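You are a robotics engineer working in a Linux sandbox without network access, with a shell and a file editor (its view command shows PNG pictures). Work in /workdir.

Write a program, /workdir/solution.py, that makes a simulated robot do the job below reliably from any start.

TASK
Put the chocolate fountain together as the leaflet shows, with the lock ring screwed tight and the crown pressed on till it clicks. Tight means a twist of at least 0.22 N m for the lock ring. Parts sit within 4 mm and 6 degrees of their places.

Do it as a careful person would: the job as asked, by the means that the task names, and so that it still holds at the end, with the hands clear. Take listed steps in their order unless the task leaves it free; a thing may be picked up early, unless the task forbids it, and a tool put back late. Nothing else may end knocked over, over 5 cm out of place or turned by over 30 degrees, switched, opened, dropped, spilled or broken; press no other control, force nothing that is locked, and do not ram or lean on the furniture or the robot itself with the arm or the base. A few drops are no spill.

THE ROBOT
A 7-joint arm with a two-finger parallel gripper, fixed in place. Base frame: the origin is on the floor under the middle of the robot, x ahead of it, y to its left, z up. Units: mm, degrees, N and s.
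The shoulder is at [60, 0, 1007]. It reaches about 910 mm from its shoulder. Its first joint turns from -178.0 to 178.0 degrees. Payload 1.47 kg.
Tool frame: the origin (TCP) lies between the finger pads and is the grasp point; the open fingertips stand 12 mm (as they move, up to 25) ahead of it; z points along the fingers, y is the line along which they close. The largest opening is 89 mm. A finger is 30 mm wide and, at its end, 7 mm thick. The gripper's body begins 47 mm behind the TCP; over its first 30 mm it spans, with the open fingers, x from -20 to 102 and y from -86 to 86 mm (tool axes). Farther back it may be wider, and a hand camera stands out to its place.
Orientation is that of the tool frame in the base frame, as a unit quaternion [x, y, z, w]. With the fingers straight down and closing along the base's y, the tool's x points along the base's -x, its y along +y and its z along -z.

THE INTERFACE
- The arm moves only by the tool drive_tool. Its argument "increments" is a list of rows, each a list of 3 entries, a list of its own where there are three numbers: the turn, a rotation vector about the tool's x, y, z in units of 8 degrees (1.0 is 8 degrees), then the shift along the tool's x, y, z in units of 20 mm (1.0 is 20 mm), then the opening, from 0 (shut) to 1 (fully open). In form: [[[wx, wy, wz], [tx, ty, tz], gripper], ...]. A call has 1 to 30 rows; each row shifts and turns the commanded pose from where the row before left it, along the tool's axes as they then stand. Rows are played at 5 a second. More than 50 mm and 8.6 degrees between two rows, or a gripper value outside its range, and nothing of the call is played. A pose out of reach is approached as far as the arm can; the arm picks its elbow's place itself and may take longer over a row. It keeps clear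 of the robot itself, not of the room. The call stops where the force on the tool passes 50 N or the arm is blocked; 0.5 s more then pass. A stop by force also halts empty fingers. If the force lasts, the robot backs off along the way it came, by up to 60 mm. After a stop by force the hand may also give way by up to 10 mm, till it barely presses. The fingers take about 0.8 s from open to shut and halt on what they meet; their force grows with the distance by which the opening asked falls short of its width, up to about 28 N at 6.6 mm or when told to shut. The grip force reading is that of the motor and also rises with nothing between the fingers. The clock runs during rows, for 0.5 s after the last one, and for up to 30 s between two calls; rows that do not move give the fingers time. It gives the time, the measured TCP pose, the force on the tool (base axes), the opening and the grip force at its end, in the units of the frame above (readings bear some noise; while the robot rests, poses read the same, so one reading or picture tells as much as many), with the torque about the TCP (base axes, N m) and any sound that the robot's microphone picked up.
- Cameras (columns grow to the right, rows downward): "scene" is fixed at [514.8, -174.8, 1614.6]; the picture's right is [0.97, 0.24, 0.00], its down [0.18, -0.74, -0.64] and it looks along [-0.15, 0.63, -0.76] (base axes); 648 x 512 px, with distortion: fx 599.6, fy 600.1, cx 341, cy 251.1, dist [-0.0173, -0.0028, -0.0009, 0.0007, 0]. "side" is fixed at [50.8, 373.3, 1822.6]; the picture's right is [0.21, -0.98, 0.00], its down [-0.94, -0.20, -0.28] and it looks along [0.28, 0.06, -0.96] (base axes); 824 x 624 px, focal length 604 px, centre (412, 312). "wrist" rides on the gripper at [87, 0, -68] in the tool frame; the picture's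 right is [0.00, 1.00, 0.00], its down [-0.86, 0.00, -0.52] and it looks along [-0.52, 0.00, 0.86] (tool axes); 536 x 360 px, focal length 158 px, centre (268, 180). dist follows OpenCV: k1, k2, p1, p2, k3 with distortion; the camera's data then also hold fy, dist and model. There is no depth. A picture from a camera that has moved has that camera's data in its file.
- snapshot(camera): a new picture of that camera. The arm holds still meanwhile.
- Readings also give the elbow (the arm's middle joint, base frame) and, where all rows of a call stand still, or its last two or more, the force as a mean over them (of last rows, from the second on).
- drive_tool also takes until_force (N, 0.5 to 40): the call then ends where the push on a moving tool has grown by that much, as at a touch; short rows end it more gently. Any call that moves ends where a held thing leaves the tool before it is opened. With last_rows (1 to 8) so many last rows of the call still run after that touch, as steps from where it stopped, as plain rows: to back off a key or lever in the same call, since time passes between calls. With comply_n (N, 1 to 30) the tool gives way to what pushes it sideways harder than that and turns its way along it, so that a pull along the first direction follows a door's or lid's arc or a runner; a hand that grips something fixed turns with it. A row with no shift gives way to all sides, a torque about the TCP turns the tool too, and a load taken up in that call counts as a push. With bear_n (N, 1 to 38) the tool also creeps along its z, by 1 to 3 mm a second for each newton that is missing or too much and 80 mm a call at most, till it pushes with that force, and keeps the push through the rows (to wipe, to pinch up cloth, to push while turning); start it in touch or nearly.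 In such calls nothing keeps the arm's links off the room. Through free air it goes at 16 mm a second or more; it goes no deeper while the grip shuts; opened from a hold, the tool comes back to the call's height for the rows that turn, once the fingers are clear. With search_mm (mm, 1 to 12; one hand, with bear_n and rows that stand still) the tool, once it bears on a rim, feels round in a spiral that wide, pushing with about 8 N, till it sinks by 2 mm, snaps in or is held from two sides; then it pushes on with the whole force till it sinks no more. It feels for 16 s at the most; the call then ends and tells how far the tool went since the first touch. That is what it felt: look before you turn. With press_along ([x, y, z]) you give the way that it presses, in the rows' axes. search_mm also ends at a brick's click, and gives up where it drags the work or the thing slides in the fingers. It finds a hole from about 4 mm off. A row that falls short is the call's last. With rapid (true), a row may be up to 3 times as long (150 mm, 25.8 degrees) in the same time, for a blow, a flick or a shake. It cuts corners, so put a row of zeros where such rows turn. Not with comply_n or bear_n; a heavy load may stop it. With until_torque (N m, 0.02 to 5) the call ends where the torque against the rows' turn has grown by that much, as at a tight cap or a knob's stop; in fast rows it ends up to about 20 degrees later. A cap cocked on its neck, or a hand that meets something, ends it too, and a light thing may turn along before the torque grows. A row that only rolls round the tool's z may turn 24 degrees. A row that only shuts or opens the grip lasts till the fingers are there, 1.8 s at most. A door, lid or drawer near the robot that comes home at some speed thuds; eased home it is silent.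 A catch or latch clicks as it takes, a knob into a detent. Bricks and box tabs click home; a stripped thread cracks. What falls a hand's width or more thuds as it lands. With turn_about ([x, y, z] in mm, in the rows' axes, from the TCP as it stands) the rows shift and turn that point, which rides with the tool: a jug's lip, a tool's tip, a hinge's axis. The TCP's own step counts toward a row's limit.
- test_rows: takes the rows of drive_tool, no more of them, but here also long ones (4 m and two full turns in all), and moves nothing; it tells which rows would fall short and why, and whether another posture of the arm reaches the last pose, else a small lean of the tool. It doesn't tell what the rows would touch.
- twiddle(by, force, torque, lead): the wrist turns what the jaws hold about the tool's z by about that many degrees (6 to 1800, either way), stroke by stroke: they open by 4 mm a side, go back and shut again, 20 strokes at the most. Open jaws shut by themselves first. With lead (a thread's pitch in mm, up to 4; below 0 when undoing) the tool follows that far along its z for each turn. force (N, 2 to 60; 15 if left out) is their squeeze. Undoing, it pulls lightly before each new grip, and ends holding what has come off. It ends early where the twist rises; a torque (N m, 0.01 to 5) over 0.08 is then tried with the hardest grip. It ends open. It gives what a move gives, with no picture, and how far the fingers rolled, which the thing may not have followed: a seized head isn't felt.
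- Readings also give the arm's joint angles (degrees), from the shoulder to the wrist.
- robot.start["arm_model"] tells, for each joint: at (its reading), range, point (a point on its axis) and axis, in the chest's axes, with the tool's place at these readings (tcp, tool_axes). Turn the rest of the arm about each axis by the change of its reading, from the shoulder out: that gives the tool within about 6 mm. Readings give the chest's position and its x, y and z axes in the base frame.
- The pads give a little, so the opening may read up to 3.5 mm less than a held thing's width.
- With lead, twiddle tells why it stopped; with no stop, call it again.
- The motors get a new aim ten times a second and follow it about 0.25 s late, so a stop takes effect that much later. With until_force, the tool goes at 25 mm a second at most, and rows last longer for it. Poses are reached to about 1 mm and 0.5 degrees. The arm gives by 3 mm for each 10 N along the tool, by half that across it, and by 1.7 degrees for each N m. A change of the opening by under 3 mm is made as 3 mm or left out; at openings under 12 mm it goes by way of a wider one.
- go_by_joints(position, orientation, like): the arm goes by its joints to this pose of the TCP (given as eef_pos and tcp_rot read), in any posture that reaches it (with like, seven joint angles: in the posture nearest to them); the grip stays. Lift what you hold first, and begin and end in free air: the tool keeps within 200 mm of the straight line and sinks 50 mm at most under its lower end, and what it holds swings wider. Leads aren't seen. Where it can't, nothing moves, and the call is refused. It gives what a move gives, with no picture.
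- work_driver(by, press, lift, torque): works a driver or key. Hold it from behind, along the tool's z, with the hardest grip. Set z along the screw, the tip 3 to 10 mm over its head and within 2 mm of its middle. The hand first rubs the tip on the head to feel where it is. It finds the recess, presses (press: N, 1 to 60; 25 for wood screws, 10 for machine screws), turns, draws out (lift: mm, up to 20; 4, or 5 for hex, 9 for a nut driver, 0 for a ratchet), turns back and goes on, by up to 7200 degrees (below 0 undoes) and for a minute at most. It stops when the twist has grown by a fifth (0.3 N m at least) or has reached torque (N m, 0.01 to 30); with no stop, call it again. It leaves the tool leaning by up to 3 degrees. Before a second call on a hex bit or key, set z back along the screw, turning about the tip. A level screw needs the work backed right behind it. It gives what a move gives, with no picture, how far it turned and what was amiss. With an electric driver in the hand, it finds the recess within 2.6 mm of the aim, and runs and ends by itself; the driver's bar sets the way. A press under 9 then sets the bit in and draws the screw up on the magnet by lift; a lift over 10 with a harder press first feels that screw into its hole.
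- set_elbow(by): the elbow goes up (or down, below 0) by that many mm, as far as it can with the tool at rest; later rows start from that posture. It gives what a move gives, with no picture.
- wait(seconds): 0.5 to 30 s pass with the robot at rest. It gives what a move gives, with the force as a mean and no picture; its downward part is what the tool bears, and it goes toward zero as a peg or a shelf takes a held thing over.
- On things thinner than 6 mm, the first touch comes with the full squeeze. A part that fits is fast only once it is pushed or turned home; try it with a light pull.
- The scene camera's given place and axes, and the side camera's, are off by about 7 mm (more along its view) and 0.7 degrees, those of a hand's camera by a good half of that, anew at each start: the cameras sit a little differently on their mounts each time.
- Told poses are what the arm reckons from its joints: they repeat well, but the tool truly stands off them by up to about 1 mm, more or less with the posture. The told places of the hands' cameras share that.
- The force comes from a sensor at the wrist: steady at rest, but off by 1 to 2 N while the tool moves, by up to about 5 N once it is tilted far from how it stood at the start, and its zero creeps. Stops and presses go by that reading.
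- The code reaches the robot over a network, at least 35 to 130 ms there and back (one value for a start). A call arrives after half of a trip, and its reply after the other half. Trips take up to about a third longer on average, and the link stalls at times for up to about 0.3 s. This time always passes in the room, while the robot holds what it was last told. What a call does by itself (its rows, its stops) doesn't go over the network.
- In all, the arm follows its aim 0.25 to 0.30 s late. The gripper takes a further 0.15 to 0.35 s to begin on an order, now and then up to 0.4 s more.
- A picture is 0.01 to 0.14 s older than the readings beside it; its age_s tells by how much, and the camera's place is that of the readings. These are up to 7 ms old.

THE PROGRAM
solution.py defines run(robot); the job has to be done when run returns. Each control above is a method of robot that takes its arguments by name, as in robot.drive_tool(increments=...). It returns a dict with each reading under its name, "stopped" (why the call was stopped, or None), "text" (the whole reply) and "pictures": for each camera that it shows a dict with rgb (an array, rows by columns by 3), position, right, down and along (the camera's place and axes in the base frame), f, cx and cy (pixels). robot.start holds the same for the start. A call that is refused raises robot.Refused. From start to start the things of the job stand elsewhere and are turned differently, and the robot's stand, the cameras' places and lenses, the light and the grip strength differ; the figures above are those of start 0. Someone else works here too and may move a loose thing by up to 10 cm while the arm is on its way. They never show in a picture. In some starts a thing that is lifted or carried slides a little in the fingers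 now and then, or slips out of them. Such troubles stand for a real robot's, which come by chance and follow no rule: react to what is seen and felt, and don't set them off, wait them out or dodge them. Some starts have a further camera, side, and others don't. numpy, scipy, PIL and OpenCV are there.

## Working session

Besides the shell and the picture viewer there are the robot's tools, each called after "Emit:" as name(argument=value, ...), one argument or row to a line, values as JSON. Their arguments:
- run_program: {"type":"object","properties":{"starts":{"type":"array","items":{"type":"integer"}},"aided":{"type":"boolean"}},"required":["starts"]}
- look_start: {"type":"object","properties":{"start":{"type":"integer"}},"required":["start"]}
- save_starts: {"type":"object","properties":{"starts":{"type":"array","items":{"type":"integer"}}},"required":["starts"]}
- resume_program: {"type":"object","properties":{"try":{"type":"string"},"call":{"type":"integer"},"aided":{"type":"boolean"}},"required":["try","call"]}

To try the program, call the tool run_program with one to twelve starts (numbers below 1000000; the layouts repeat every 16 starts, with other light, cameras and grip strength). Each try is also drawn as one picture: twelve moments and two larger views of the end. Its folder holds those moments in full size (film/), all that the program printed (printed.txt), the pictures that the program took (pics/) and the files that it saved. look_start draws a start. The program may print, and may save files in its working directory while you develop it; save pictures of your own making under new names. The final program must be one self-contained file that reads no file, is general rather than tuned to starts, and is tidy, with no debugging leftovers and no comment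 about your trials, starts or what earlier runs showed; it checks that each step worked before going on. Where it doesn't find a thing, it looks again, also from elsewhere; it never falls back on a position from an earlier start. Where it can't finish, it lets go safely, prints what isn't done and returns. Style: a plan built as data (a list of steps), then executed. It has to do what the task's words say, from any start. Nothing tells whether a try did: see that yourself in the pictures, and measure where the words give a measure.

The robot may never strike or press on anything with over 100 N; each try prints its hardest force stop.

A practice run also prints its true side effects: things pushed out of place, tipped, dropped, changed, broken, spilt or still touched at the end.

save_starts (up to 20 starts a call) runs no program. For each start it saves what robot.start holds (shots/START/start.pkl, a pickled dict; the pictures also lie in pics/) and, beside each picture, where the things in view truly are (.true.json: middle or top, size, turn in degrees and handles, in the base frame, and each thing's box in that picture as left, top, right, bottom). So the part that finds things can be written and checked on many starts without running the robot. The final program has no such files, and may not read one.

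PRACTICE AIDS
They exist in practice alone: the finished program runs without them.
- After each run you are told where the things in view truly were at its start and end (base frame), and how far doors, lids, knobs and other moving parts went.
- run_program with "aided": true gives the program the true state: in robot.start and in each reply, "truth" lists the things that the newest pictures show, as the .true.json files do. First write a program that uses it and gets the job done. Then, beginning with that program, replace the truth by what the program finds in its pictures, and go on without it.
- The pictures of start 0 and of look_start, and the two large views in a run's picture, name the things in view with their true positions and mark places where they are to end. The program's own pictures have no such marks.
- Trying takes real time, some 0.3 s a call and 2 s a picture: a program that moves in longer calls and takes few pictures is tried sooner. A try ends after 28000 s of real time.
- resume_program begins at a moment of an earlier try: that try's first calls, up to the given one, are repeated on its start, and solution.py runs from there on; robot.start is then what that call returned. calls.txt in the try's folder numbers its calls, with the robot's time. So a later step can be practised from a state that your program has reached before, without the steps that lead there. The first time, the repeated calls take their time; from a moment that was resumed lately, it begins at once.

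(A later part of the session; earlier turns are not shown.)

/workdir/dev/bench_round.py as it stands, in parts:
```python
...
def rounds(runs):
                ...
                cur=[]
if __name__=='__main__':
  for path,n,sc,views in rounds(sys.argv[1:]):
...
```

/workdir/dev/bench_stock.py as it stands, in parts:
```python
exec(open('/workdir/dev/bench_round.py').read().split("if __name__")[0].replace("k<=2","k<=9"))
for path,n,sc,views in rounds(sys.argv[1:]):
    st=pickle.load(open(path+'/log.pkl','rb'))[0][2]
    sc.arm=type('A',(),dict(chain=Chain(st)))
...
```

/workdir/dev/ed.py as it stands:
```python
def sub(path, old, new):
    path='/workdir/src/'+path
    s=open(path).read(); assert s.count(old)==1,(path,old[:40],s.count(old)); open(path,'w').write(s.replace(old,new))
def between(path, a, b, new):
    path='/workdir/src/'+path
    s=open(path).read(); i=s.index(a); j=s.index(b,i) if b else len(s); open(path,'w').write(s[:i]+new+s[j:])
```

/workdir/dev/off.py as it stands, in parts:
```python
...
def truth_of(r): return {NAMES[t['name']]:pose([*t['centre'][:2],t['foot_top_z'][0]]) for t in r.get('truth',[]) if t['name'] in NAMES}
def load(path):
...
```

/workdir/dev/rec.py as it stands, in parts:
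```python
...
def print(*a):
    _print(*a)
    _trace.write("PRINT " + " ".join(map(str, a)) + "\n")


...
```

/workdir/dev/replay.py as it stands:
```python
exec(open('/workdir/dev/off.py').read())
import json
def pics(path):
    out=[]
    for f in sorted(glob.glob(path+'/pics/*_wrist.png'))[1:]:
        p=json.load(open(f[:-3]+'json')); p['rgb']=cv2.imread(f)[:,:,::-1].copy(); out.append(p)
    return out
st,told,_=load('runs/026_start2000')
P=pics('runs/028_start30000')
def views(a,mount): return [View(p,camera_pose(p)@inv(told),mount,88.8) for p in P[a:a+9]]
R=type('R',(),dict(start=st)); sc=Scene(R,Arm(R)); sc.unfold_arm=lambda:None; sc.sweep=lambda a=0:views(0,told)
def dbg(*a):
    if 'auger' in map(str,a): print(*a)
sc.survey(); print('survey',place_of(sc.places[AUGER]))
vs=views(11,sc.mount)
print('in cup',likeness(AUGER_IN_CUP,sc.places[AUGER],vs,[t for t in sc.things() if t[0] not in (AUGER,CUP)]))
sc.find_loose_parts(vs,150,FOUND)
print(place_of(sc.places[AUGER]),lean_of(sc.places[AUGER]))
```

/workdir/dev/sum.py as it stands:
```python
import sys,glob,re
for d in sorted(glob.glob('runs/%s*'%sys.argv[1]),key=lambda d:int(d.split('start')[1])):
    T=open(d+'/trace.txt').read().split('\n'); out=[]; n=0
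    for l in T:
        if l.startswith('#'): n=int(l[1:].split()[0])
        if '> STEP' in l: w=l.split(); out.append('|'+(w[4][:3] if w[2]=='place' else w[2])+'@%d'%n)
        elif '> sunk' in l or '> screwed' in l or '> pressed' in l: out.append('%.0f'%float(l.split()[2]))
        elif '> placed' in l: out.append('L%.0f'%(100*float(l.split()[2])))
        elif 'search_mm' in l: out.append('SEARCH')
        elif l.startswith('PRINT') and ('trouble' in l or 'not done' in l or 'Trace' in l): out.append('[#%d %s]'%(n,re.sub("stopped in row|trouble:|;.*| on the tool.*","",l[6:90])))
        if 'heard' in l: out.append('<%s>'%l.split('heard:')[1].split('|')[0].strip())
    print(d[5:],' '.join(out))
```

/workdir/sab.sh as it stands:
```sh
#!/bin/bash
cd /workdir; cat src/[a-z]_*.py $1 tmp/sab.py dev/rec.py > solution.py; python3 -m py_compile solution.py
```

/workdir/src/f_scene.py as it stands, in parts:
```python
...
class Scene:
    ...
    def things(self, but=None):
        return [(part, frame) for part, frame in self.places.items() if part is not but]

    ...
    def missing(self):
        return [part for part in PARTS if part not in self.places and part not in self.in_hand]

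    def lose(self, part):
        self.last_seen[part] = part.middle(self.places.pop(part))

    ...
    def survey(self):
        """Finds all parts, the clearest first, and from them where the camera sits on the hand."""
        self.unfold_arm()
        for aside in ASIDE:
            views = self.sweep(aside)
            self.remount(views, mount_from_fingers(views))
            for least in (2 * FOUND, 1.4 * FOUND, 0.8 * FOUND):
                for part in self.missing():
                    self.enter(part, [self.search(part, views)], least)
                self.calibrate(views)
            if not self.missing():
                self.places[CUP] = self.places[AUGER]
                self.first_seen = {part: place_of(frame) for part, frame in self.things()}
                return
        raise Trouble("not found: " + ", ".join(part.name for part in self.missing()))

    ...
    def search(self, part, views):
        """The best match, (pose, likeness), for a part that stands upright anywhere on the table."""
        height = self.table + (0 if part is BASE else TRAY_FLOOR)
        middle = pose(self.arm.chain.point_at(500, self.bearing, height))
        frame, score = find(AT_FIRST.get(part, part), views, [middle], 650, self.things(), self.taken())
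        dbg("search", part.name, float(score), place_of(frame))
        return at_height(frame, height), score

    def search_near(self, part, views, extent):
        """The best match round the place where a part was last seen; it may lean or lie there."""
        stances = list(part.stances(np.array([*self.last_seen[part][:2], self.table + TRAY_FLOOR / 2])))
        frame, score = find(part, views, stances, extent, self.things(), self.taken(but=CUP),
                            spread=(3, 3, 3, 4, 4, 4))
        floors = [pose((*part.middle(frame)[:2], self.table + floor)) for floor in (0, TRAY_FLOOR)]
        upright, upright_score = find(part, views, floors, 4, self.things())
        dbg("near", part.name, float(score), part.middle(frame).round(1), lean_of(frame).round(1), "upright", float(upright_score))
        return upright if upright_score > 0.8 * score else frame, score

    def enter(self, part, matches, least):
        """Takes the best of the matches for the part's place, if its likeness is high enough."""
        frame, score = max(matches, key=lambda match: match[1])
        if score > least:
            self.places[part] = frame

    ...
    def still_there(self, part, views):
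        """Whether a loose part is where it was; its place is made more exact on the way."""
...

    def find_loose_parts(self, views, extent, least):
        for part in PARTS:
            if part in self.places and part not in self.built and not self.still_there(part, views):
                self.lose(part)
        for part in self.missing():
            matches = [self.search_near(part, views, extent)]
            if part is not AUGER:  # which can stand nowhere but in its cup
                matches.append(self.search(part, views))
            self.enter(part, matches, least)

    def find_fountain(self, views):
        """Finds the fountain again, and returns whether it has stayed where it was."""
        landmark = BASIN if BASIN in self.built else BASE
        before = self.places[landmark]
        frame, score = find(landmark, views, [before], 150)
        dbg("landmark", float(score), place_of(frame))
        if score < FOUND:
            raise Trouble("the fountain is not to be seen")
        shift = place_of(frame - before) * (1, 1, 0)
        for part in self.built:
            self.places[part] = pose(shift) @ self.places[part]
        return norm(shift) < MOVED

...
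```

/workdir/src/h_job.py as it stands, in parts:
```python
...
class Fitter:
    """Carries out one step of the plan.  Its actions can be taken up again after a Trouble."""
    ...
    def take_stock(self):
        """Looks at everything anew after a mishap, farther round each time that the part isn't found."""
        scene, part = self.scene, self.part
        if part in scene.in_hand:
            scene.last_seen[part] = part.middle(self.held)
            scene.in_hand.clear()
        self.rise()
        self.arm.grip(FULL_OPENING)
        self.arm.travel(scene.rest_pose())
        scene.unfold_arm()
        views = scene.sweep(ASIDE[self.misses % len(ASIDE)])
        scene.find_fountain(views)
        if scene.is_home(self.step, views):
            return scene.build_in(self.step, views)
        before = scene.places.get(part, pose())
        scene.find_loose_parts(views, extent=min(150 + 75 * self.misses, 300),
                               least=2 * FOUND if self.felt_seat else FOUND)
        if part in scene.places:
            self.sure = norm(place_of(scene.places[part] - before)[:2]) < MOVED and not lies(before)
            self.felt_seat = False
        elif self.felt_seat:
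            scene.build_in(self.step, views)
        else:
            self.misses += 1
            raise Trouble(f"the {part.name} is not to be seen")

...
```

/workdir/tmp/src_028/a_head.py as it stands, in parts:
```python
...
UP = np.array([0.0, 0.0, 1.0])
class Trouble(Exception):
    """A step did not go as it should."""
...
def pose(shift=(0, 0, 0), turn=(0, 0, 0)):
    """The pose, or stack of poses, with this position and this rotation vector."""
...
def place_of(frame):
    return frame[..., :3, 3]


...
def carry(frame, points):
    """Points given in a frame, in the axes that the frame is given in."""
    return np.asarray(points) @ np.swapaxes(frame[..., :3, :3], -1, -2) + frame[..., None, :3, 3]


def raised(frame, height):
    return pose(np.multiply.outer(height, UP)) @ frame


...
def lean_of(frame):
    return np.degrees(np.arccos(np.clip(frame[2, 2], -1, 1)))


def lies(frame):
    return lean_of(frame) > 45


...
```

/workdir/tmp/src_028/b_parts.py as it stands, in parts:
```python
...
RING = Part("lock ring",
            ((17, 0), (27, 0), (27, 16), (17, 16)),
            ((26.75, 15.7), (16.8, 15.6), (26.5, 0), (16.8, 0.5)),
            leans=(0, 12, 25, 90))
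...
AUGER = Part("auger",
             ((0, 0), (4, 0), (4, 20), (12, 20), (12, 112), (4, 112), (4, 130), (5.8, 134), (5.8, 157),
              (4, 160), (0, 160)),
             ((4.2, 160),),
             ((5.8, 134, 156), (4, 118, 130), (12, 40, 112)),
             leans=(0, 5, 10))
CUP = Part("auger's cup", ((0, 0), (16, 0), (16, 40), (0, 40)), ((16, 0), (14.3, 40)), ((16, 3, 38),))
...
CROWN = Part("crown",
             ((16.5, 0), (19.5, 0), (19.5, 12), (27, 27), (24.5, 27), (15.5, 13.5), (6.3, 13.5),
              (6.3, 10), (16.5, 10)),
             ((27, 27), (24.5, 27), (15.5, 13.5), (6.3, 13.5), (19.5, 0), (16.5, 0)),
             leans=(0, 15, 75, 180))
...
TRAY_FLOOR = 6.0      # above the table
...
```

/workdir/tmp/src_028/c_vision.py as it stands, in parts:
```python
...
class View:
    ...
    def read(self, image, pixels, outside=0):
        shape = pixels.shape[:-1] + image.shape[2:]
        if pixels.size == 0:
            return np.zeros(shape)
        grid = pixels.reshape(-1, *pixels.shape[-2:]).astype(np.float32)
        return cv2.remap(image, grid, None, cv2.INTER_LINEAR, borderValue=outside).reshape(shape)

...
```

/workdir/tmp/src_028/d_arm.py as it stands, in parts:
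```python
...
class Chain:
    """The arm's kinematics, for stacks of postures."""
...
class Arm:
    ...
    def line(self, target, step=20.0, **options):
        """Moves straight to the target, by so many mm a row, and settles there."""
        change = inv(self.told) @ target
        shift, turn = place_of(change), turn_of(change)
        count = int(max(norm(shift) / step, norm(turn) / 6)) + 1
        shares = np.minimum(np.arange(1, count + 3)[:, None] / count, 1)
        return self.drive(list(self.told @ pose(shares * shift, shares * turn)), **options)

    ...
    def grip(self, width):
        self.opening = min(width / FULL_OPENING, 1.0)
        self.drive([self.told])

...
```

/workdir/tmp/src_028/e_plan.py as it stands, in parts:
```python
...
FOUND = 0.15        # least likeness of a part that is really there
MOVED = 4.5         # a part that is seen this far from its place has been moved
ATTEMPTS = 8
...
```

```bash
cd /workdir && cat > tmp/e.py <<'EOF'
exec(open('dev/ed.py').read())
sub('e_plan.py', '''MOVED = 4.5 ''', '''FAINT = 0.12        # enough for the best match of a part that has to be somewhere
MOVED = 4.5 ''')
sub('f_scene.py', "(2 * FOUND, 1.4 * FOUND, 0.8 * FOUND)", "(2 * FOUND, 1.4 * FOUND, FAINT)")
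sub('f_scene.py', '''    def search_near(self, part, views, extent):
        """The best match round the place where a part was last seen; it may lean or lie there."""
        stances = list(part.stances(np.array([*self.last_seen[part][:2], self.table + TRAY_FLOOR / 2])))
''', '''    def search_near(self, part, views, spot, extent):
        """The best match round a spot; the part may lean or lie there."""
        stances = list(part.stances(np.array([*spot[:2], self.table + TRAY_FLOOR / 2])))
''')
sub('f_scene.py', '''        """Takes the best of the matches for the part's place, if its likeness is high enough."""
        frame, score = max(matches, key=lambda match: match[1])
''', '''        """Takes the best match for the part's place, if good enough; standing is likelier than lying."""
        frame, score = max(matches, key=lambda match: match[1] * (1 if lies(match[0]) else 1.5))
''')
between('f_scene.py', '''    def find_loose_parts(''', '''    def find_fountain(''', '''    def find_loose_parts(self, views, extent, least):
        """Finds the parts that have moved or are missing.  The auger can stand nowhere but in its cup."""
        for part, _ in self.things():
            if part not in (*self.built, AUGER, CUP) and not self.still_there(part, views):
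                self.lose(part)
        for part in self.missing():
            if part is AUGER:
                matches = [self.search_near(part, views, place_of(self.places[CUP]), 10)]
            else:
                matches = [self.search_near(part, views, self.last_seen[part], extent),
                           self.search(part, views)]
            self.enter(part, matches, least)

''')
sub('h_job.py', '''        before = scene.places.get(part, pose())
''', '''        if self.felt_seat:
            scene.lose(part)
        before = scene.places.get(part, pose())
''')
sub('h_job.py', "least=2 * FOUND if self.felt_seat else FOUND)", "least=2 * FOUND if self.felt_seat else FAINT)")
EOF
python3 tmp/e.py
cat >> dev/replay.py <<'EOF'
sc.lose(AUGER); sc.find_loose_parts(vs,150,FAINT); print(place_of(sc.places[AUGER]),lean_of(sc.places[AUGER]))
EOF
cat > dev/bench_cup.py <<'EOF'
exec(open('/workdir/dev/bench_round.py').read().split("if __name__")[0].replace("k<=2","k<=3"))
for path,n,sc,views in rounds(sys.argv[1:]):
    st=pickle.load(open(path+'/log.pkl','rb'))[0][2]
    sc.arm=type('A',(),dict(chain=Chain(st)))
    cup=truth_of(st).get(AUGER)
    if cup is None: continue
    sc.places[CUP]=cup; true=sc.places[AUGER]; sc.lose(AUGER)
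    f,s=sc.search_near(AUGER,views,place_of(cup),10)
    print(path[5:],n,'in' if norm(place_of(true-cup))<20 else 'OUT',f'{s:.2f} lean {lean_of(f):.0f} top err',(carry(f,[144*UP])[0]-carry(cup,[144*UP])[0]).round(1),flush=True)
EOF
(python3 dev/replay.py > tmp/o1.txt 2>&1; timeout 400 python3 dev/bench_cup.py 027 017 >> tmp/o1.txt 2>&1) & timeout 500 python3 dev/bench_cup.py 022 023 024 > tmp/o2.txt 2>&1; wait; cat tmp/o1.txt tmp/o2.txt
```

```text
search auger 0.46024346351623535 [638.99 425.47 760.33]
survey [638.36 422.46 760.76]
in cup 0.50977534
[638.36 422.46 760.76] 0.000524452657424593
near auger 0.18694709241390228 [637.9 422.5 840.8] 0.5 upright 0.17321322858333588
[638.06 422.26 760.63] 0.000295129186169739
017_start11 251 OUT 0.00 lean 0 top err [ 0.7 -1.2 -0.2]
017_start12 170 OUT 0.00 lean 0 top err [ 0.   0.  -2.5]
017_start15 135 in 0.34 lean 0 top err [ 1.6 -0.   0.5]
017_start4 170 OUT 0.00 lean 0 top err [ 0.   0.  -3.3]
017_start4 229 OUT 0.00 lean 0 top err [ 0.   0.  -3.3]
017_start6 225 OUT 0.00 lean 0 top err [ 0.   0.  -3.8]
027_start2002 195 OUT 0.00 lean 0 top err [ 0.   0.  -3.8]
027_start2002 279 OUT 0.00 lean 0 top err [ 0.   0.  -3.8]
027_start2003 81 in 0.33 lean 0 top err [-0.1 -0.7 -0.2]
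022_start10 130 in 0.30 lean 0 top err [-0.6  0.4  0.3]
022_start12 128 in 0.24 lean 0 top err [1.2 0.2 1.1]
022_start12 196 OUT 0.00 lean 0 top err [ 0.   0.  -2.4]
022_start12 255 OUT 0.00 lean 0 top err [ 0.   0.  -2.4]
022_start3 127 in 0.33 lean 0 top err [-0.2 -0.1  0.3]
023_start12 53 in 0.24 lean 0 top err [ 1.  -0.5  0.8]
023_start12 147 in 0.22 lean 0 top err [ 1.1 -0.   0.9]
023_start12 183 in 0.23 lean 0 top err [ 0.9 -0.3  0.8]
023_start3 126 in 0.31 lean 0 top err [-0.5  0.2  0.6]
023_start3 163 in 0.32 lean 0 top err [-0.5  0.4  0.5]
023_start5 126 in 0.32 lean 0 top err [0.7 0.2 0.5]
023_start5 162 in 0.32 lean 0 top err [ 0.3 -0.   0.5]
023_start5 181 in 0.31 lean 0 top err [0.5 0.1 0.2]
024_start14 130 in 0.33 lean 0 top err [ 0.1 -0.8  0.1]
024_start14 169 in 0.33 lean 0 top err [-0.1 -0.6 -0.3]
024_start5 55 in 0.31 lean 0 top err [0.7 0.5 0.6]
024_start5 157 in 0.32 lean 0 top err [0.7 0.5 0.6]
024_start5 195 in 0.30 lean 0 top err [0.4 0.5 0.6]
024_start7 117 in 0.27 lean 0 top err [ 0.2  0.1 -0.9]
024_start7 156 in 0.28 lean 0 top err [ 0.2  0.1 -0.7]
024_start7 192 in 0.27 lean 0 top err [ 0.1 -0.1 -0.1]
024_start9 129 in 0.37 lean 0 top err [-0.1 -0.  -0.4]
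024_start9 167 in 0.34 lean 0 top err [ 0.1  0.3 -0.5]
```

```bash
cd /workdir && cat > tmp/sab.py <<'EOF'


_check_hold = Fitter.check_hold
_done = set()


def _sab(self):
    view = _check_hold(self)
    arm, scene, part = self.arm, self.scene, self.part
    if part in (AUGER, RING, CROWN) and part not in _done:
        _done.add(part)
        arm.line(raised(arm.told, 70))
        arm.grip(self.grip.opening)
        arm.line(raised(arm.told, 20))
        arm.grip(0)
        raise Trouble("sabotage " + part.name)
    return view


Fitter.check_hold = _sab
EOF
./sab.sh tmp/s1.py
```

```text
(no output)
```

Emit:
run_program(
  starts=[30000,2002,2006],
  aided=true,
)

```text
start 30000: the program ran to its end; ended at 777 s after 384 calls; force stops 0; side effects: none; picture: runs/029_start30000/film.png
truly, at the start (base frame, mm): chocolate fountain base middle [479.0, 516.0, 804.0], turned -164.0 degrees; fountain basin middle [243.0, 753.0, 782.0], turned 31.0 degrees; fountain tower middle [122.0, 639.0, 828.0], turned -38.0 degrees; auger middle [640.0, 420.0, 841.0], turned -47.0 degrees; large fountain tier middle [702.0, 321.0, 777.0], turned -47.0 degrees; medium fountain tier middle [594.0, 208.0, 777.0], turned -47.0 degrees; small fountain tier middle [541.0, 322.0, 777.0], turned -47.0 degrees; lock ring middle [252.0, 539.0, 769.0], turned -38.0 degrees; fountain crown middle [187.0, 589.0, 774.0], turned -38.0 degrees
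truly, at the end (base frame, mm): chocolate fountain base middle [478.0, 516.0, 804.0], turned -165.0 degrees; fountain basin middle [478.0, 516.0, 834.0], turned 6.0 degrees; fountain tower middle [478.0, 516.0, 900.0], turned -97.0 degrees; auger middle [479.0, 515.0, 917.0], turned -31.0 degrees; large fountain tier middle [478.0, 516.0, 869.0], turned -8.0 degrees; medium fountain tier middle [478.0, 517.0, 901.0], turned -33.0 degrees; small fountain tier middle [478.0, 516.0, 933.0], turned -45.0 degrees; lock ring middle [479.0, 516.0, 825.0], turned -88.0 degrees; fountain crown middle [478.0, 516.0, 970.0], turned -87.0 degrees; fountain tier tray middle [618.0, 297.0, 778.0], turned -47.0 degrees
trouble: sabotage lock ring
lock ring tightened with 0.42 N m
trouble: sabotage auger
trouble: sabotage crown
the crown clicked
the fountain is put together

start 2002: the program ran to its end; ended at 926 s after 483 calls; force stops 0; side effects: none; picture: runs/029_start2002/film.png
truly, at the start (base frame, mm): chocolate fountain base middle [458.0, 81.0, 804.0], turned 118.0 degrees; fountain basin middle [502.0, 409.0, 782.0], turned 2.0 degrees; fountain tower middle [338.0, 434.0, 828.0], turned -87.0 degrees; auger middle [551.0, -136.0, 841.0], turned -95.0 degrees; large fountain tier middle [519.0, -249.0, 777.0], turned -95.0 degrees; medium fountain tier middle [363.0, -244.0, 777.0], turned -95.0 degrees; small fountain tier middle [412.0, -128.0, 777.0], turned -95.0 degrees; lock ring middle [345.0, 270.0, 769.0], turned -87.0 degrees; fountain crown middle [341.0, 352.0, 774.0], turned -87.0 degrees; fountain tier tray middle [445.0, -201.0, 778.0], turned -95.0 degrees
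truly, at the end (base frame, mm): chocolate fountain base middle [457.0, 81.0, 804.0], turned 115.0 degrees; fountain basin middle [458.0, 81.0, 834.0], turned 18.0 degrees; fountain tower middle [457.0, 81.0, 900.0], turned -157.0 degrees; auger middle [457.0, 81.0, 917.0], turned -69.0 degrees; large fountain tier middle [458.0, 81.0, 869.0], turned -56.0 degrees; medium fountain tier middle [457.0, 81.0, 901.0], turned -45.0 degrees; small fountain tier middle [458.0, 81.0, 933.0], turned -64.0 degrees; lock ring middle [457.0, 81.0, 825.0], turned -146.0 degrees; fountain crown middle [457.0, 81.0, 970.0], turned -122.0 degrees; fountain tier tray middle [445.0, -201.0, 778.0], turned -95.0 degrees
trouble: sabotage lock ring
trouble: the lock ring is not where it was
lock ring tightened with 0.54 N m
trouble: the tower is not where it was
trouble: sabotage auger
trouble: the auger is not where it was
trouble: the auger is not to be seen on its seat
trouble: sabotage crown
the crown clicked
the fountain is put together

start 2006: the program ran to its end; ended at 764 s after 393 calls; force stops 0; side effects: none; picture: runs/029_start2006/film.png
truly, at the start (base frame, mm): chocolate fountain base middle [464.0, 359.0, 804.0], turned 145.0 degrees; fountain basin middle [279.0, 640.0, 782.0], turned 113.0 degrees; fountain tower middle [111.0, 578.0, 828.0], turned -46.0 degrees; auger middle [683.0, 267.0, 841.0], turned -40.0 degrees; large fountain tier middle [757.0, 176.0, 777.0], turned -40.0 degrees; medium fountain tier middle [664.0, 50.0, 777.0], turned -40.0 degrees; small fountain tier middle [597.0, 156.0, 777.0], turned -40.0 degrees; lock ring middle [225.0, 459.0, 769.0], turned -46.0 degrees; fountain crown middle [168.0, 518.0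, 774.0], turned -46.0 degrees; fountain tier tray middle [676.0, 142.0, 778.0], turned -40.0 degrees
truly, at the end (base frame, mm): chocolate fountain base middle [463.0, 360.0, 804.0], turned 141.0 degrees; fountain basin middle [463.0, 360.0, 834.0], turned 32.0 degrees; fountain tower middle [463.0, 360.0, 900.0], turned -88.0 degrees; auger middle [463.0, 359.0, 917.0], turned -37.0 degrees; large fountain tier middle [464.0, 360.0, 869.0], turned -42.0 degrees; medium fountain tier middle [463.0, 360.0, 901.0], turned -3.0 degrees; small fountain tier middle [464.0, 360.0, 933.0], turned -15.0 degrees; lock ring middle [463.0, 359.0, 825.0], turned -80.0 degrees; fountain crown middle [463.0, 360.0, 970.0], turned -68.0 degrees; fountain tier tray middle [676.0, 142.0, 778.0], turned -40.0 degrees
trouble: sabotage lock ring
lock ring tightened with 0.47 N m
trouble: sabotage auger
trouble: sabotage crown
trouble: stopped in row 1: the force on the tool changed by as much as was asked; the commanded pose now lies on the row's line, as far along as the tool got
the crown clicked
the fountain is put together
```

```bash
cd /workdir && python3 dev/sum.py 029; grep -A34 "STEP press" runs/029_start2006/trace.txt | sed -e 's/: the force on the tool changed.*/ F/' | cut -c1-170 | sed -n 7,34p; grep -E "again (lock|tower|auger)|near (lock|tower|auger)|trouble" runs/029_start2002/trace.txt | cut -c1-120 | head -44
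```

```text
029_start2002 |bas@19 1 L55 |loc@43 <thud> [#58  sabotage lock ring] L0 [#86  the lock ring is not where it was] L0 2 L45 |screw@132 0 |tow@172 [#176  the tower is not where it was] L0 0 L31 |aug@221 <thud> [#236  sabotage auger] L0 [#261  the auger is not where it was] L0 0 L9 [#307  the auger is not to be seen on its seat] L11 |lar@328 -1 L45 |med@355 0 L27 |sma@382 1 L22 |cro@406 <thud> [#421  sabotage crown] L0 0 L22 |press@468 2 2 <snap> 0
029_start2006 |bas@19 1 L51 |loc@43 <thud> [#58  sabotage lock ring] L6 -0 L42 |screw@104 0 |tow@142 -0 L28 |aug@166 <thud> [#181  sabotage auger] L0 0 L29 |lar@227 -1 L47 |med@254 0 L18 |sma@281 1 L21 |cro@305 <thud> [#320  sabotage crown] L0 -0 L25 |press@366 1 2 [#377   1: the force] 1 2 <snap> 0
029_start30000 |bas@19 2 L63 |loc@43 <thud> [#58  sabotage lock ring] L0 1 L55 |screw@104 -1 |tow@145 -2 L33 |aug@169 <thud> [#184  sabotage auger] L0 1 L45 |lar@230 0 L62 |med@257 1 L36 |sma@284 0 L30 |cro@308 <thud> [#323  sabotage crown] L0 -0 L40 |press@369 2 2 <snap> -0
#371 drive n9 {'until_force': 6} t729.6 p[462.6, 360.2, 1017.5] F[0.5, 0.2, 0.0] T[-0.03, 0.07, -0.01] w41.2 g0.0 
#372 drive n1  t730.5 p[462.6, 360.3, 1017.8] F[0.5, 0.2, 0.2] T[-0.03, 0.08, -0.01] w41.2 g0.1 
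#373 drive n11 {'until_force': 5} t732.6 p[462.4, 361.1, 1009.2] F[0.3, 0.1, 0.9] T[-0.05, 0.06, -0.01] w41.2 g0.3 stopped in row 8 F
   > pressed 1.19
#374 drive n4 {'until_force': 6} t734.1 p[462.4, 360.4, 1017.8] F[0.3, 0.1, 0.1] T[-0.01, 0.05, -0.02] w41.2 g0.1 
#375 drive n1  t734.9 p[462.3, 360.4, 1017.7] F[0.3, 0.2, 0.0] T[-0.02, 0.05, -0.02] w41.2 g0.0 
#376 drive n14 {'until_force': 15} t737.7 p[461.4, 361.1, 1010.3] F[-1.2, 1.3, 4.3] T[0.06, 0.16, -0.03] w35.1 g2.9 stopped in row 11 F
   > pressed 2.29
#377 drive n4 {'until_force': 6} t738.4 p[462.1, 360.4, 1009.9] F[0.3, 0.3, 0.3] T[-0.04, 0.06, -0.01] w41.2 g0.0 stopped in row 1 F
PRINT trouble: stopped in row 1 F
#378 drive n5  t740.0 p[461.8, 360.4, 1052.7] F[0.3, 0.1, 0.0] T[-0.01, 0.05, -0.02] w41.2 g0.0 
#379 drive n1  t740.8 p[461.9, 360.4, 1052.5] F[0.3, 0.1, -0.1] T[0.0, 0.04, -0.01] w41.2 g0.1 
#380 test every row is in reach {'crown': ([463.0, 360.0], 958.0, -67.0, 0)}
#381 drive n3  t742.1 p[461.9, 360.4, 1052.6] F[0.3, 0.1, 0.0] T[-0.02, 0.05, -0.02] w41.2 g0.0 
#382 snap  
   > fountain [461.82 360.97 958.99] [0.   0.5  0.   0.   0.13 0.32 0.09 0.17 0.34]
#383 drive n9 {'until_force': 6} t744.7 p[461.8, 360.6, 1017.8] F[0.4, 0.0, 0.0] T[0.0, 0.06, -0.01] w41.2 g0.1 
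#384 drive n1  t745.5 p[461.8, 360.7, 1017.9] F[0.3, 0.1, 0.0] T[-0.02, 0.05, -0.01] w41.2 g0.1 
#385 drive n11 {'until_force': 5} t747.7 p[462.3, 361.4, 1009.4] F[0.3, 0.2, 1.0] T[-0.04, 0.07, 0.0] w41.2 g0.1 stopped in row 8 F
   > pressed 1.18
#386 drive n4 {'until_force': 6} t749.1 p[462.0, 360.9, 1017.4] F[0.3, 0.1, 0.0] T[-0.01, 0.05, -0.01] w41.2 g0.0 
#387 drive n1  t750.1 p[462.1, 360.9, 1017.3] F[0.1, 0.1, 0.1] T[0.0, 0.04, -0.02] w41.2 g0.1 
#388 drive n14 {'until_force': 15} t753.0 p[461.6, 360.4, 1009.9] F[-0.1, 1.0, 2.4] T[-0.04, 0.08, -0.03] w35.1 g0.6 stopped in row 11 F
   > pressed 1.68
#389 drive n4 {'until_force': 6} t754.4 p[462.2, 361.5, 1016.3] F[0.2, 0.6, -0.1] T[-0.09, 0.04, -0.01] w41.6 g0.0 
#390 drive n1  t755.2 p[462.1, 361.4, 1016.3] F[0.2, 0.6, -0.1] T[-0.08, 0.04, -0.01] w41.6 g0.1 
#391 drive n18 {'until_force': 24} t758.7 p[462.9, 362.1, 1008.3] F[0.2, 0.4, 0.5] T[-0.06, 0.04, -0.02] w40.9 g0.0 heard: snap | stopped in row 14 F
   > pressed 0.08
   > again lock ring 0.58 0.65 [344.99 269.6  760.13]
   > again lock ring 0.28 0.68 [344.84 269.81 760.13]
   > again lock ring 0.34 0.66 [344.45 270.14 760.14]
PRINT trouble: sabotage lock ring
   > again tower 0.18 0.49 [336.5  434.04 760.27]
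   > near lock ring 0.44 [345.3 269.  766.1] 11.2 upright 0.43
   > near tower 0.16 [338.2 431.3 825.3] 5.3 upright 0.18
   > again lock ring 0.45 1.14 [344.45 269.17 759.78]
   > again lock ring 0.01 16.12 [344.42 269.18 759.78]
PRINT trouble: the lock ring is not where it was
   > again lock ring 0.0 0.0 [344.4  269.11 759.78]
   > again tower 0.2 0.47 [336.53 434.28 760.24]
   > near lock ring 0.39 [410.7 315.6 766.8] 3.6 upright 0.39
   > again lock ring 0.46 1.27 [411.1  315.77 758.02]
   > again lock ring 0.45 1.53 [411.91 315.34 758.05]
   > again lock ring 0.45 2.51 [412.39 314.98 758.07]
   > again tower 0.29 4.55 [336.37 434.07 760.24]
PRINT trouble: the tower is not where it was
   > again tower 0.2 0.84 [336.53 434.16 760.24]
   > again tower 0.41 1.02 [336.56 433.78 760.24]
   > again tower 0.33 0.88 [336.64 433.52 760.24]
   > again tower 0.48 2.28 [337.43 433.27 760.26]
   > again auger 0.18 15.07 [ 551.89 -136.21  760.38]
   > again auger 0.25 1.1 [ 551.19 -136.21  760.38]
   > again auger 0.18 0.73 [ 551.19 -136.25  760.38]
PRINT trouble: sabotage auger
   > near auger 0.25 [ 553.1 -133.9  841. ] 1.5 upright 0.24
   > again auger 0.16 10.09 [ 551.99 -135.5   760.87]
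PRINT trouble: the auger is not where it was
   > again auger 0.15 8.72 [ 551.77 -135.54  760.87]
   > again auger 0.26 0.36 [ 551.51 -135.59  760.87]
   > again auger 0.16 0.84 [ 551.44 -135.62  760.87]
PRINT trouble: the auger is not to be seen on its seat
   > near auger 0.0 [ 552.1 -136.2  837.2] 0.0 upright 0.0
PRINT trouble: sabotage crown
```

```bash
cd /workdir && cat build.sh && grep -n "def press" -A60 src/h_job.py
```

```text
#!/bin/bash
cd /workdir
if [ "$1" = final ]; then printf '%s\n' "$(cat src/[a-z]_*.py | grep -v '^\s*dbg(')" > solution.py; else cat src/[a-z]_*.py dev/rec.py > solution.py; fi
python3 -m py_compile solution.py && wc -l solution.py
251:    def press(self):
252-        """Pushes on the crown's rim with both fingertips, harder each time, till it clicks."""
253-        arm, scene = self.arm, self.scene
254-        self.rise()
255-        arm.grip(self.grip.width)
256-        facing = spin(arm.chain.bearing(place_of(scene.places[CROWN])))
257-        upright, tilted = facing @ self.grip.holds()
258-        in_reach = arm.reaches([at_height(scene.places[CROWN] @ upright, scene.top() + 75)])
259-        hold = upright if in_reach else tilted @ pose((15, 0, 0))
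260-        self.come_over(hold)
261-        for force in (5, 15, 24, 32, 40):
262-            self.move(raised(scene.places[CROWN] @ hold, 8))
263-            arm.grip(self.grip.width)
264-            arm.line(raised(arm.told, -12 - 0.8 * force), step=2, until_force=force)
265-            gap = (arm.tool @ inv(hold))[2, 3] - scene.seat(self.step)[2, 3]
266-            dbg("pressed", gap)
267-            if "snap" in arm.heard or "click" in arm.heard:
268-                print("the crown clicked")
269-                return self.rise()
270-            if abs(gap) > 2 * self.step.slack:
271-                break
272-        self.rise()
273-        raise Trouble("the crown did not click")
274-
275-    def come_over(self, hold):
276-        """Brings the empty hand over its hold on the part, making sure where the fountain is."""
277-        scene = self.scene
278-        self.rise()
279-        self.arm.travel(at_height(scene.places[self.part] @ hold, scene.top() + 55))
280-        self.check_fountain(scene.look(), self.part)
281-
282-    # Giving up
283-
284-    def back_off(self):
285-        """Sets down a part that is still held, and takes the hand clear."""
286-        if self.scene.in_hand and self.has_part():
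287-            self.put_back()
288-        elif self.has_part():
289-            self.arm.grip(self.grip.opening)
290-        self.rise()
291-
292-
293-def carry_out(robot, action):
294-    """Tries an action a few times; returns whether it worked."""
295-    for _ in range(ATTEMPTS):
296-        try:
297-            action()
298-            return True
299-        except (Trouble, robot.Refused) as trouble:
300-            print("trouble:", trouble)
301-    return False
302-
303-
304-def run(robot):
305-    arm = Arm(robot)
306-    scene = Scene(robot, arm)
307-    to_do = list(PLAN)
308-    if carry_out(robot, scene.survey):
309-        while to_do:
310-            fitter = Fitter(arm, scene, to_do[0])
311-            dbg("STEP", to_do[0])
```

```bash
cd /workdir && cat src/h_job.py
```

```text
# ---------------------------------------------------------------------------------- assembly

class Fitter:
    """Carries out one step of the plan.  Its actions can be taken up again after a Trouble."""

    def __init__(self, arm, scene, step):
        self.arm, self.scene, self.step = arm, scene, step
        self.part, self.grip = step.part, step.grip
        self.route = None
        self.begun = False
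        self.blocked = []               # poses of the tool in grasps that failed
        self.misses = 0                 # searches that did not find the part
        self.felt_seat = False          # the part was let go resting at the height of its seat
        self.fountain_stayed = False    # a look from all round has shown it at its place
        self.sure = self.part is AUGER  # of where the part is: the auger's cup is fixed to the tray

    # The part in the hand

    @property
    def held(self):
        return self.arm.tool @ self.scene.in_hand[self.part]

    @property
    def gap(self):
        """How far the held part is above its seat."""
        return self.held[2, 3] - self.scene.seat(self.step)[2, 3]

    def has_part(self):
        """Whether the shut fingers stand as far apart as the part is wide."""
        width = self.grip.width
        return self.arm.opening == 0 and abs(self.arm.width - width) < 3.5 + width / 25

    def check_hold(self):
        """Looks at how the part sits in the fingers now, and returns that view."""
        if not self.has_part():
            raise Trouble(f"the {self.part.name} is not in the fingers")
        view, pivot = self.scene.look(), pose(place_of(self.arm.tool @ self.grip.contact))
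        if self.grip.play:
            frame = track(self.part, self.held, view, pivot, self.grip.play, self.scene.things())
            dbg("hold", place_of(inv(pivot) @ frame @ inv(self.held) @ pivot), turn_of(inv(pivot) @ frame @ inv(self.held) @ pivot), float(likeness(self.part, frame, [view], self.scene.things())), "centre", self.part.middle(frame), "lean", lean_of(frame))
            self.scene.in_hand[self.part] = inv(self.arm.tool) @ frame
        return view

    def aim(self, seat, height):
        """The tool's pose that has the held part upright and this high over a seat."""
        mouth = carry(self.held, [self.step.mouth * UP])[0]
        upright = np.degrees(np.cross(self.held[:3, 2], UP))
        target = place_of(seat) + (height + self.step.mouth) * UP
        return pose(target, upright) @ pose(-mouth) @ self.arm.tool

    def move(self, target, step=5.0):
        """Moves straight where nothing should be in the way."""
        stopped = self.arm.line(target, step, until_force=6)
        if stopped:
            raise Trouble(stopped)

    def rise(self):
        height = self.scene.top() + 55
        if self.arm.tool[2, 3] < height - 5:
            self.arm.line(at_height(self.arm.told, height))

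    # Placing

    def place(self):
        """Takes the part and lowers it onto the fountain."""
        arm, scene, step = self.arm, self.scene, self.step
        if self.has_part() and self.grip is step.grip:
            self.move(at_height(arm.tool, self.route.over_seat[2, 3]))
        else:
            if self.begun or self.part not in scene.places:
                self.take_stock()
            self.begun = True
            if self.part in scene.built:
                return
            self.set_upright()
            self.take(step.grip, scene.seat(step))
        arm.travel(self.route.over_seat)
        arm.heard = ""
        for height in step.stops:
            self.line_up(height)
        self.lower()
        self.let_go(scene.seat(step))
        self.felt_seat = True
        views = [scene.look()]
        if not scene.is_home(step, views):
            raise Trouble(f"the {self.part.name} is not to be seen on its seat")
        scene.build_in(step, views)

    def take_stock(self):
        """Looks at everything anew after a mishap, farther round each time that the part isn't found."""
        scene, part = self.scene, self.part
        if part in scene.in_hand:
            scene.last_seen[part] = part.middle(self.held)
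            scene.in_hand.clear()
        self.rise()
        self.arm.grip(FULL_OPENING)
        self.arm.travel(scene.rest_pose())
        scene.unfold_arm()
        views = scene.sweep(ASIDE[self.misses % len(ASIDE)])
        scene.find_fountain(views)
        if scene.is_home(self.step, views):
            return scene.build_in(self.step, views)
        if self.felt_seat:
            scene.lose(part)
        before = scene.places.get(part, pose())
        scene.find_loose_parts(views, extent=min(150 + 75 * self.misses, 300),
                               least=2 * FOUND if self.felt_seat else FAINT)
        if part in scene.places:
            self.sure = norm(place_of(scene.places[part] - before)[:2]) < MOVED and not lies(before)
            self.felt_seat = False
        elif self.felt_seat:
            scene.build_in(self.step, views)
        else:
            self.misses += 1
            raise Trouble(f"the {part.name} is not to be seen")

    def set_upright(self):
        """Turns a part that has fallen over upright, setting it down after each quarter turn."""
        arm, scene, part = self.arm, self.scene, self.part
        for quarters in (2, 1):
            if round(lean_of(scene.places[part]) / 90) == quarters:
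                grip = RESCUE_GRIPS[part, quarters]
                spot = scene.first_seen[part] + max(grip.spot[1], 24) * UP
                self.take(grip, pose(spot, (0, 90 * (quarters - 1), 0)) @ pose(-grip.spot[1] * UP))
                arm.travel(self.route.over_seat)
                arm.line(self.route.seated, step=5, until_force=4)
                self.let_go(self.held)
                self.take_stock()
        if lies(scene.places[part]):
            raise Trouble(f"the {part.name} has fallen over")

    def take(self, grip, seat):
        """Lifts the part, if it stays where it is all the while that the hand comes down."""
        arm, scene, part = self.arm, self.scene, self.part
        self.grip = grip
        self.route = plan_route(arm, scene, part, grip, seat, self.blocked)
        hold = inv(scene.places[part]) @ self.route.grasp
        arm.travel(self.route.over_part)
        arm.grip(self.grip.opening)
        for height in (part.height - self.grip.spot[1] + 30, 0):
            self.check_place()
            if arm.line(raised(scene.places[part] @ hold, height), 15 if height else 5, until_force=6):
                self.blocked.append(arm.tool)
                raise Trouble(f"the hand met something beside the {part.name}")
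        self.check_place()
        self.close_on(hold)
        self.move(raised(arm.told, 45), step=10)
        self.check_hold()
        arm.travel(self.route.lifted)

    def check_place(self):
        if not self.scene.still_there(self.part, [self.scene.look()]) and not self.sure:
            raise Trouble(f"the {self.part.name} is not where it was")

    def close_on(self, hold):
        arm, scene, part = self.arm, self.scene, self.part
        arm.grip(0)
        if not self.has_part():
            arm.grip(self.grip.opening)
            scene.lose(part)
            self.blocked.append(arm.tool)
            raise Trouble(f"the fingers missed the {part.name}")
        in_hand = inv(arm.tool) @ scene.places.pop(part)
        off_middle = (in_hand @ hold @ self.grip.contact)[1, 3]
        scene.in_hand[part] = pose((0, -off_middle, 0)) @ in_hand
        dbg("grasp err", place_of(in_hand @ hold), turn_of(in_hand @ hold), "width", arm.width)

    def line_up(self, height):
        """Brings the part to this height over its seat, and corrects by what the camera sees."""
        scene, step = self.scene, self.step
        self.move(self.aim(scene.seat(step), height))
        self.check_fountain(self.check_hold(), step.onto)
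        self.move(self.aim(scene.seat(step), height - 1))

    def check_fountain(self, view, target):
        """Follows the fountain in this view, or else looks for it from all round."""
        if self.scene.follow_fountain([view], target) or self.fountain_stayed:
            return
        if self.route:
            self.move(at_height(self.arm.told, self.route.over_seat[2, 3]))
        self.fountain_stayed = self.scene.find_fountain(self.scene.sweep())
        raise Trouble("the fountain was not to be seen at its place")

    def lower(self):
        """Lowers the part till it rests on its seat, feeling for the way wherever it catches."""
        for _ in range(4):
            self.arm.line(raised(self.arm.told, -self.gap - 10), step=2.5, until_force=5)
            self.check_hold()
            dbg("sunk", self.gap)
            if self.part is RING and self.gap < -5:
                self.put_back(pose(RING.height * UP, (180, 0, 0)))
                raise Trouble("the lock ring passes over the thread: it is upside down")
            if self.gap < self.step.slack:
                return
            self.arm.feel_for_hole(3)
        raise Trouble(f"the {self.part.name} catches {self.gap:.0f} mm over its seat")

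    def put_back(self, flip=np.eye(4)):
        """Sets the held part down where it came from; flip tells how it differs from what it seems."""
        arm, route = self.arm, self.route
        arm.line(at_height(arm.told, route.over_seat[2, 3]), step=10)
        arm.travel(route.over_seat, route.lifted)
        arm.line(raised(route.grasp, -3), step=5, until_force=4)
        self.check_hold()
        self.let_go(self.held @ flip)

    def let_go(self, frame):
        self.arm.grip(self.grip.opening)
        self.scene.in_hand.clear()
        self.scene.places[self.part] = frame
        self.rise()

    # Fastening

    def screw(self):
        """Runs the ring down its thread stroke by stroke, till it is tight."""
        arm, scene = self.arm, self.scene
        arm.grip(self.grip.opening)
        hold = spin(arm.chain.bearing(place_of(scene.places[RING])) + STROKE_END) @ self.grip.holds()[0]
        self.come_over(hold)
        self.move(scene.places[RING] @ hold)
        idle = arm.torque[2]
        for _ in range(12):
            arm.grip(0)
            if not self.has_part():
                raise Trouble("the fingers missed the lock ring")
            start = arm.told
            resists = arm.roll(2 * STROKE_END, 5, THREAD_PITCH, until_torque=TIGHT / 2)
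            scene.places[RING] = raised(scene.places[RING], arm.told[2, 3] - start[2, 3])
            if resists and self.tighten(idle):
                gap = scene.places[RING][2, 3] - scene.seat(self.step)[2, 3]
                dbg("screwed", gap)
                if gap > self.step.slack:
                    raise Trouble(f"the lock ring binds {gap:.0f} mm over its seat")
                return self.let_go(scene.seat(self.step))
            arm.grip(self.grip.width + 12)
            arm.roll(arm.swing - STROKE_END, 22)
        raise Trouble("the lock ring does not get tight")

    def tighten(self, idle):
        """Turns on in small steps, bearing down so that the base stays, till the twist holds."""
        twists = [0.0]
        while len(twists) < 9 and self.has_part():
            self.arm.roll(1.5, 1.5, bear_n=4)
            twists.append(self.arm.torque[2] - idle)
            if min(twists[-2:]) > TIGHT:
                print(f"lock ring tightened with {twists[-1]:.2f} N m")
                return True
        return False

    def press(self):
        """Pushes on the crown's rim with both fingertips, harder each time, till it clicks."""
        arm, scene = self.arm, self.scene
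        self.rise()
        arm.grip(self.grip.width)
        facing = spin(arm.chain.bearing(place_of(scene.places[CROWN])))
        upright, tilted = facing @ self.grip.holds()
        in_reach = arm.reaches([at_height(scene.places[CROWN] @ upright, scene.top() + 75)])
        hold = upright if in_reach else tilted @ pose((15, 0, 0))
        self.come_over(hold)
        for force in (5, 15, 24, 32, 40):
            self.move(raised(scene.places[CROWN] @ hold, 8))
            arm.grip(self.grip.width)
            arm.line(raised(arm.told, -12 - 0.8 * force), step=2, until_force=force)
            gap = (arm.tool @ inv(hold))[2, 3] - scene.seat(self.step)[2, 3]
            dbg("pressed", gap)
            if "snap" in arm.heard or "click" in arm.heard:
                print("the crown clicked")
                return self.rise()
            if abs(gap) > 2 * self.step.slack:
                break
        self.rise()
        raise Trouble("the crown did not click")

    def come_over(self, hold):
        """Brings the empty hand over its hold on the part, making sure where the fountain is."""
        scene = self.scene
        self.rise()
        self.arm.travel(at_height(scene.places[self.part] @ hold, scene.top() + 55))
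        self.check_fountain(scene.look(), self.part)

    # Giving up

    def back_off(self):
        """Sets down a part that is still held, and takes the hand clear."""
        if self.scene.in_hand and self.has_part():
            self.put_back()
        elif self.has_part():
            self.arm.grip(self.grip.opening)
        self.rise()


def carry_out(robot, action):
    """Tries an action a few times; returns whether it worked."""
    for _ in range(ATTEMPTS):
        try:
            action()
            return True
        except (Trouble, robot.Refused) as trouble:
            print("trouble:", trouble)
    return False


def run(robot):
    arm = Arm(robot)
    scene = Scene(robot, arm)
    to_do = list(PLAN)
    if carry_out(robot, scene.survey):
        while to_do:
            fitter = Fitter(arm, scene, to_do[0])
            dbg("STEP", to_do[0])
            if not carry_out(robot, getattr(fitter, to_do[0].action)):
                carry_out(robot, fitter.back_off)
                break
            to_do.pop(0)
        carry_out(robot, lambda: arm.travel(scene.rest_pose()))
    print("not done: " + ", ".join(map(str, to_do)) if to_do else "the fountain is put together")
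```

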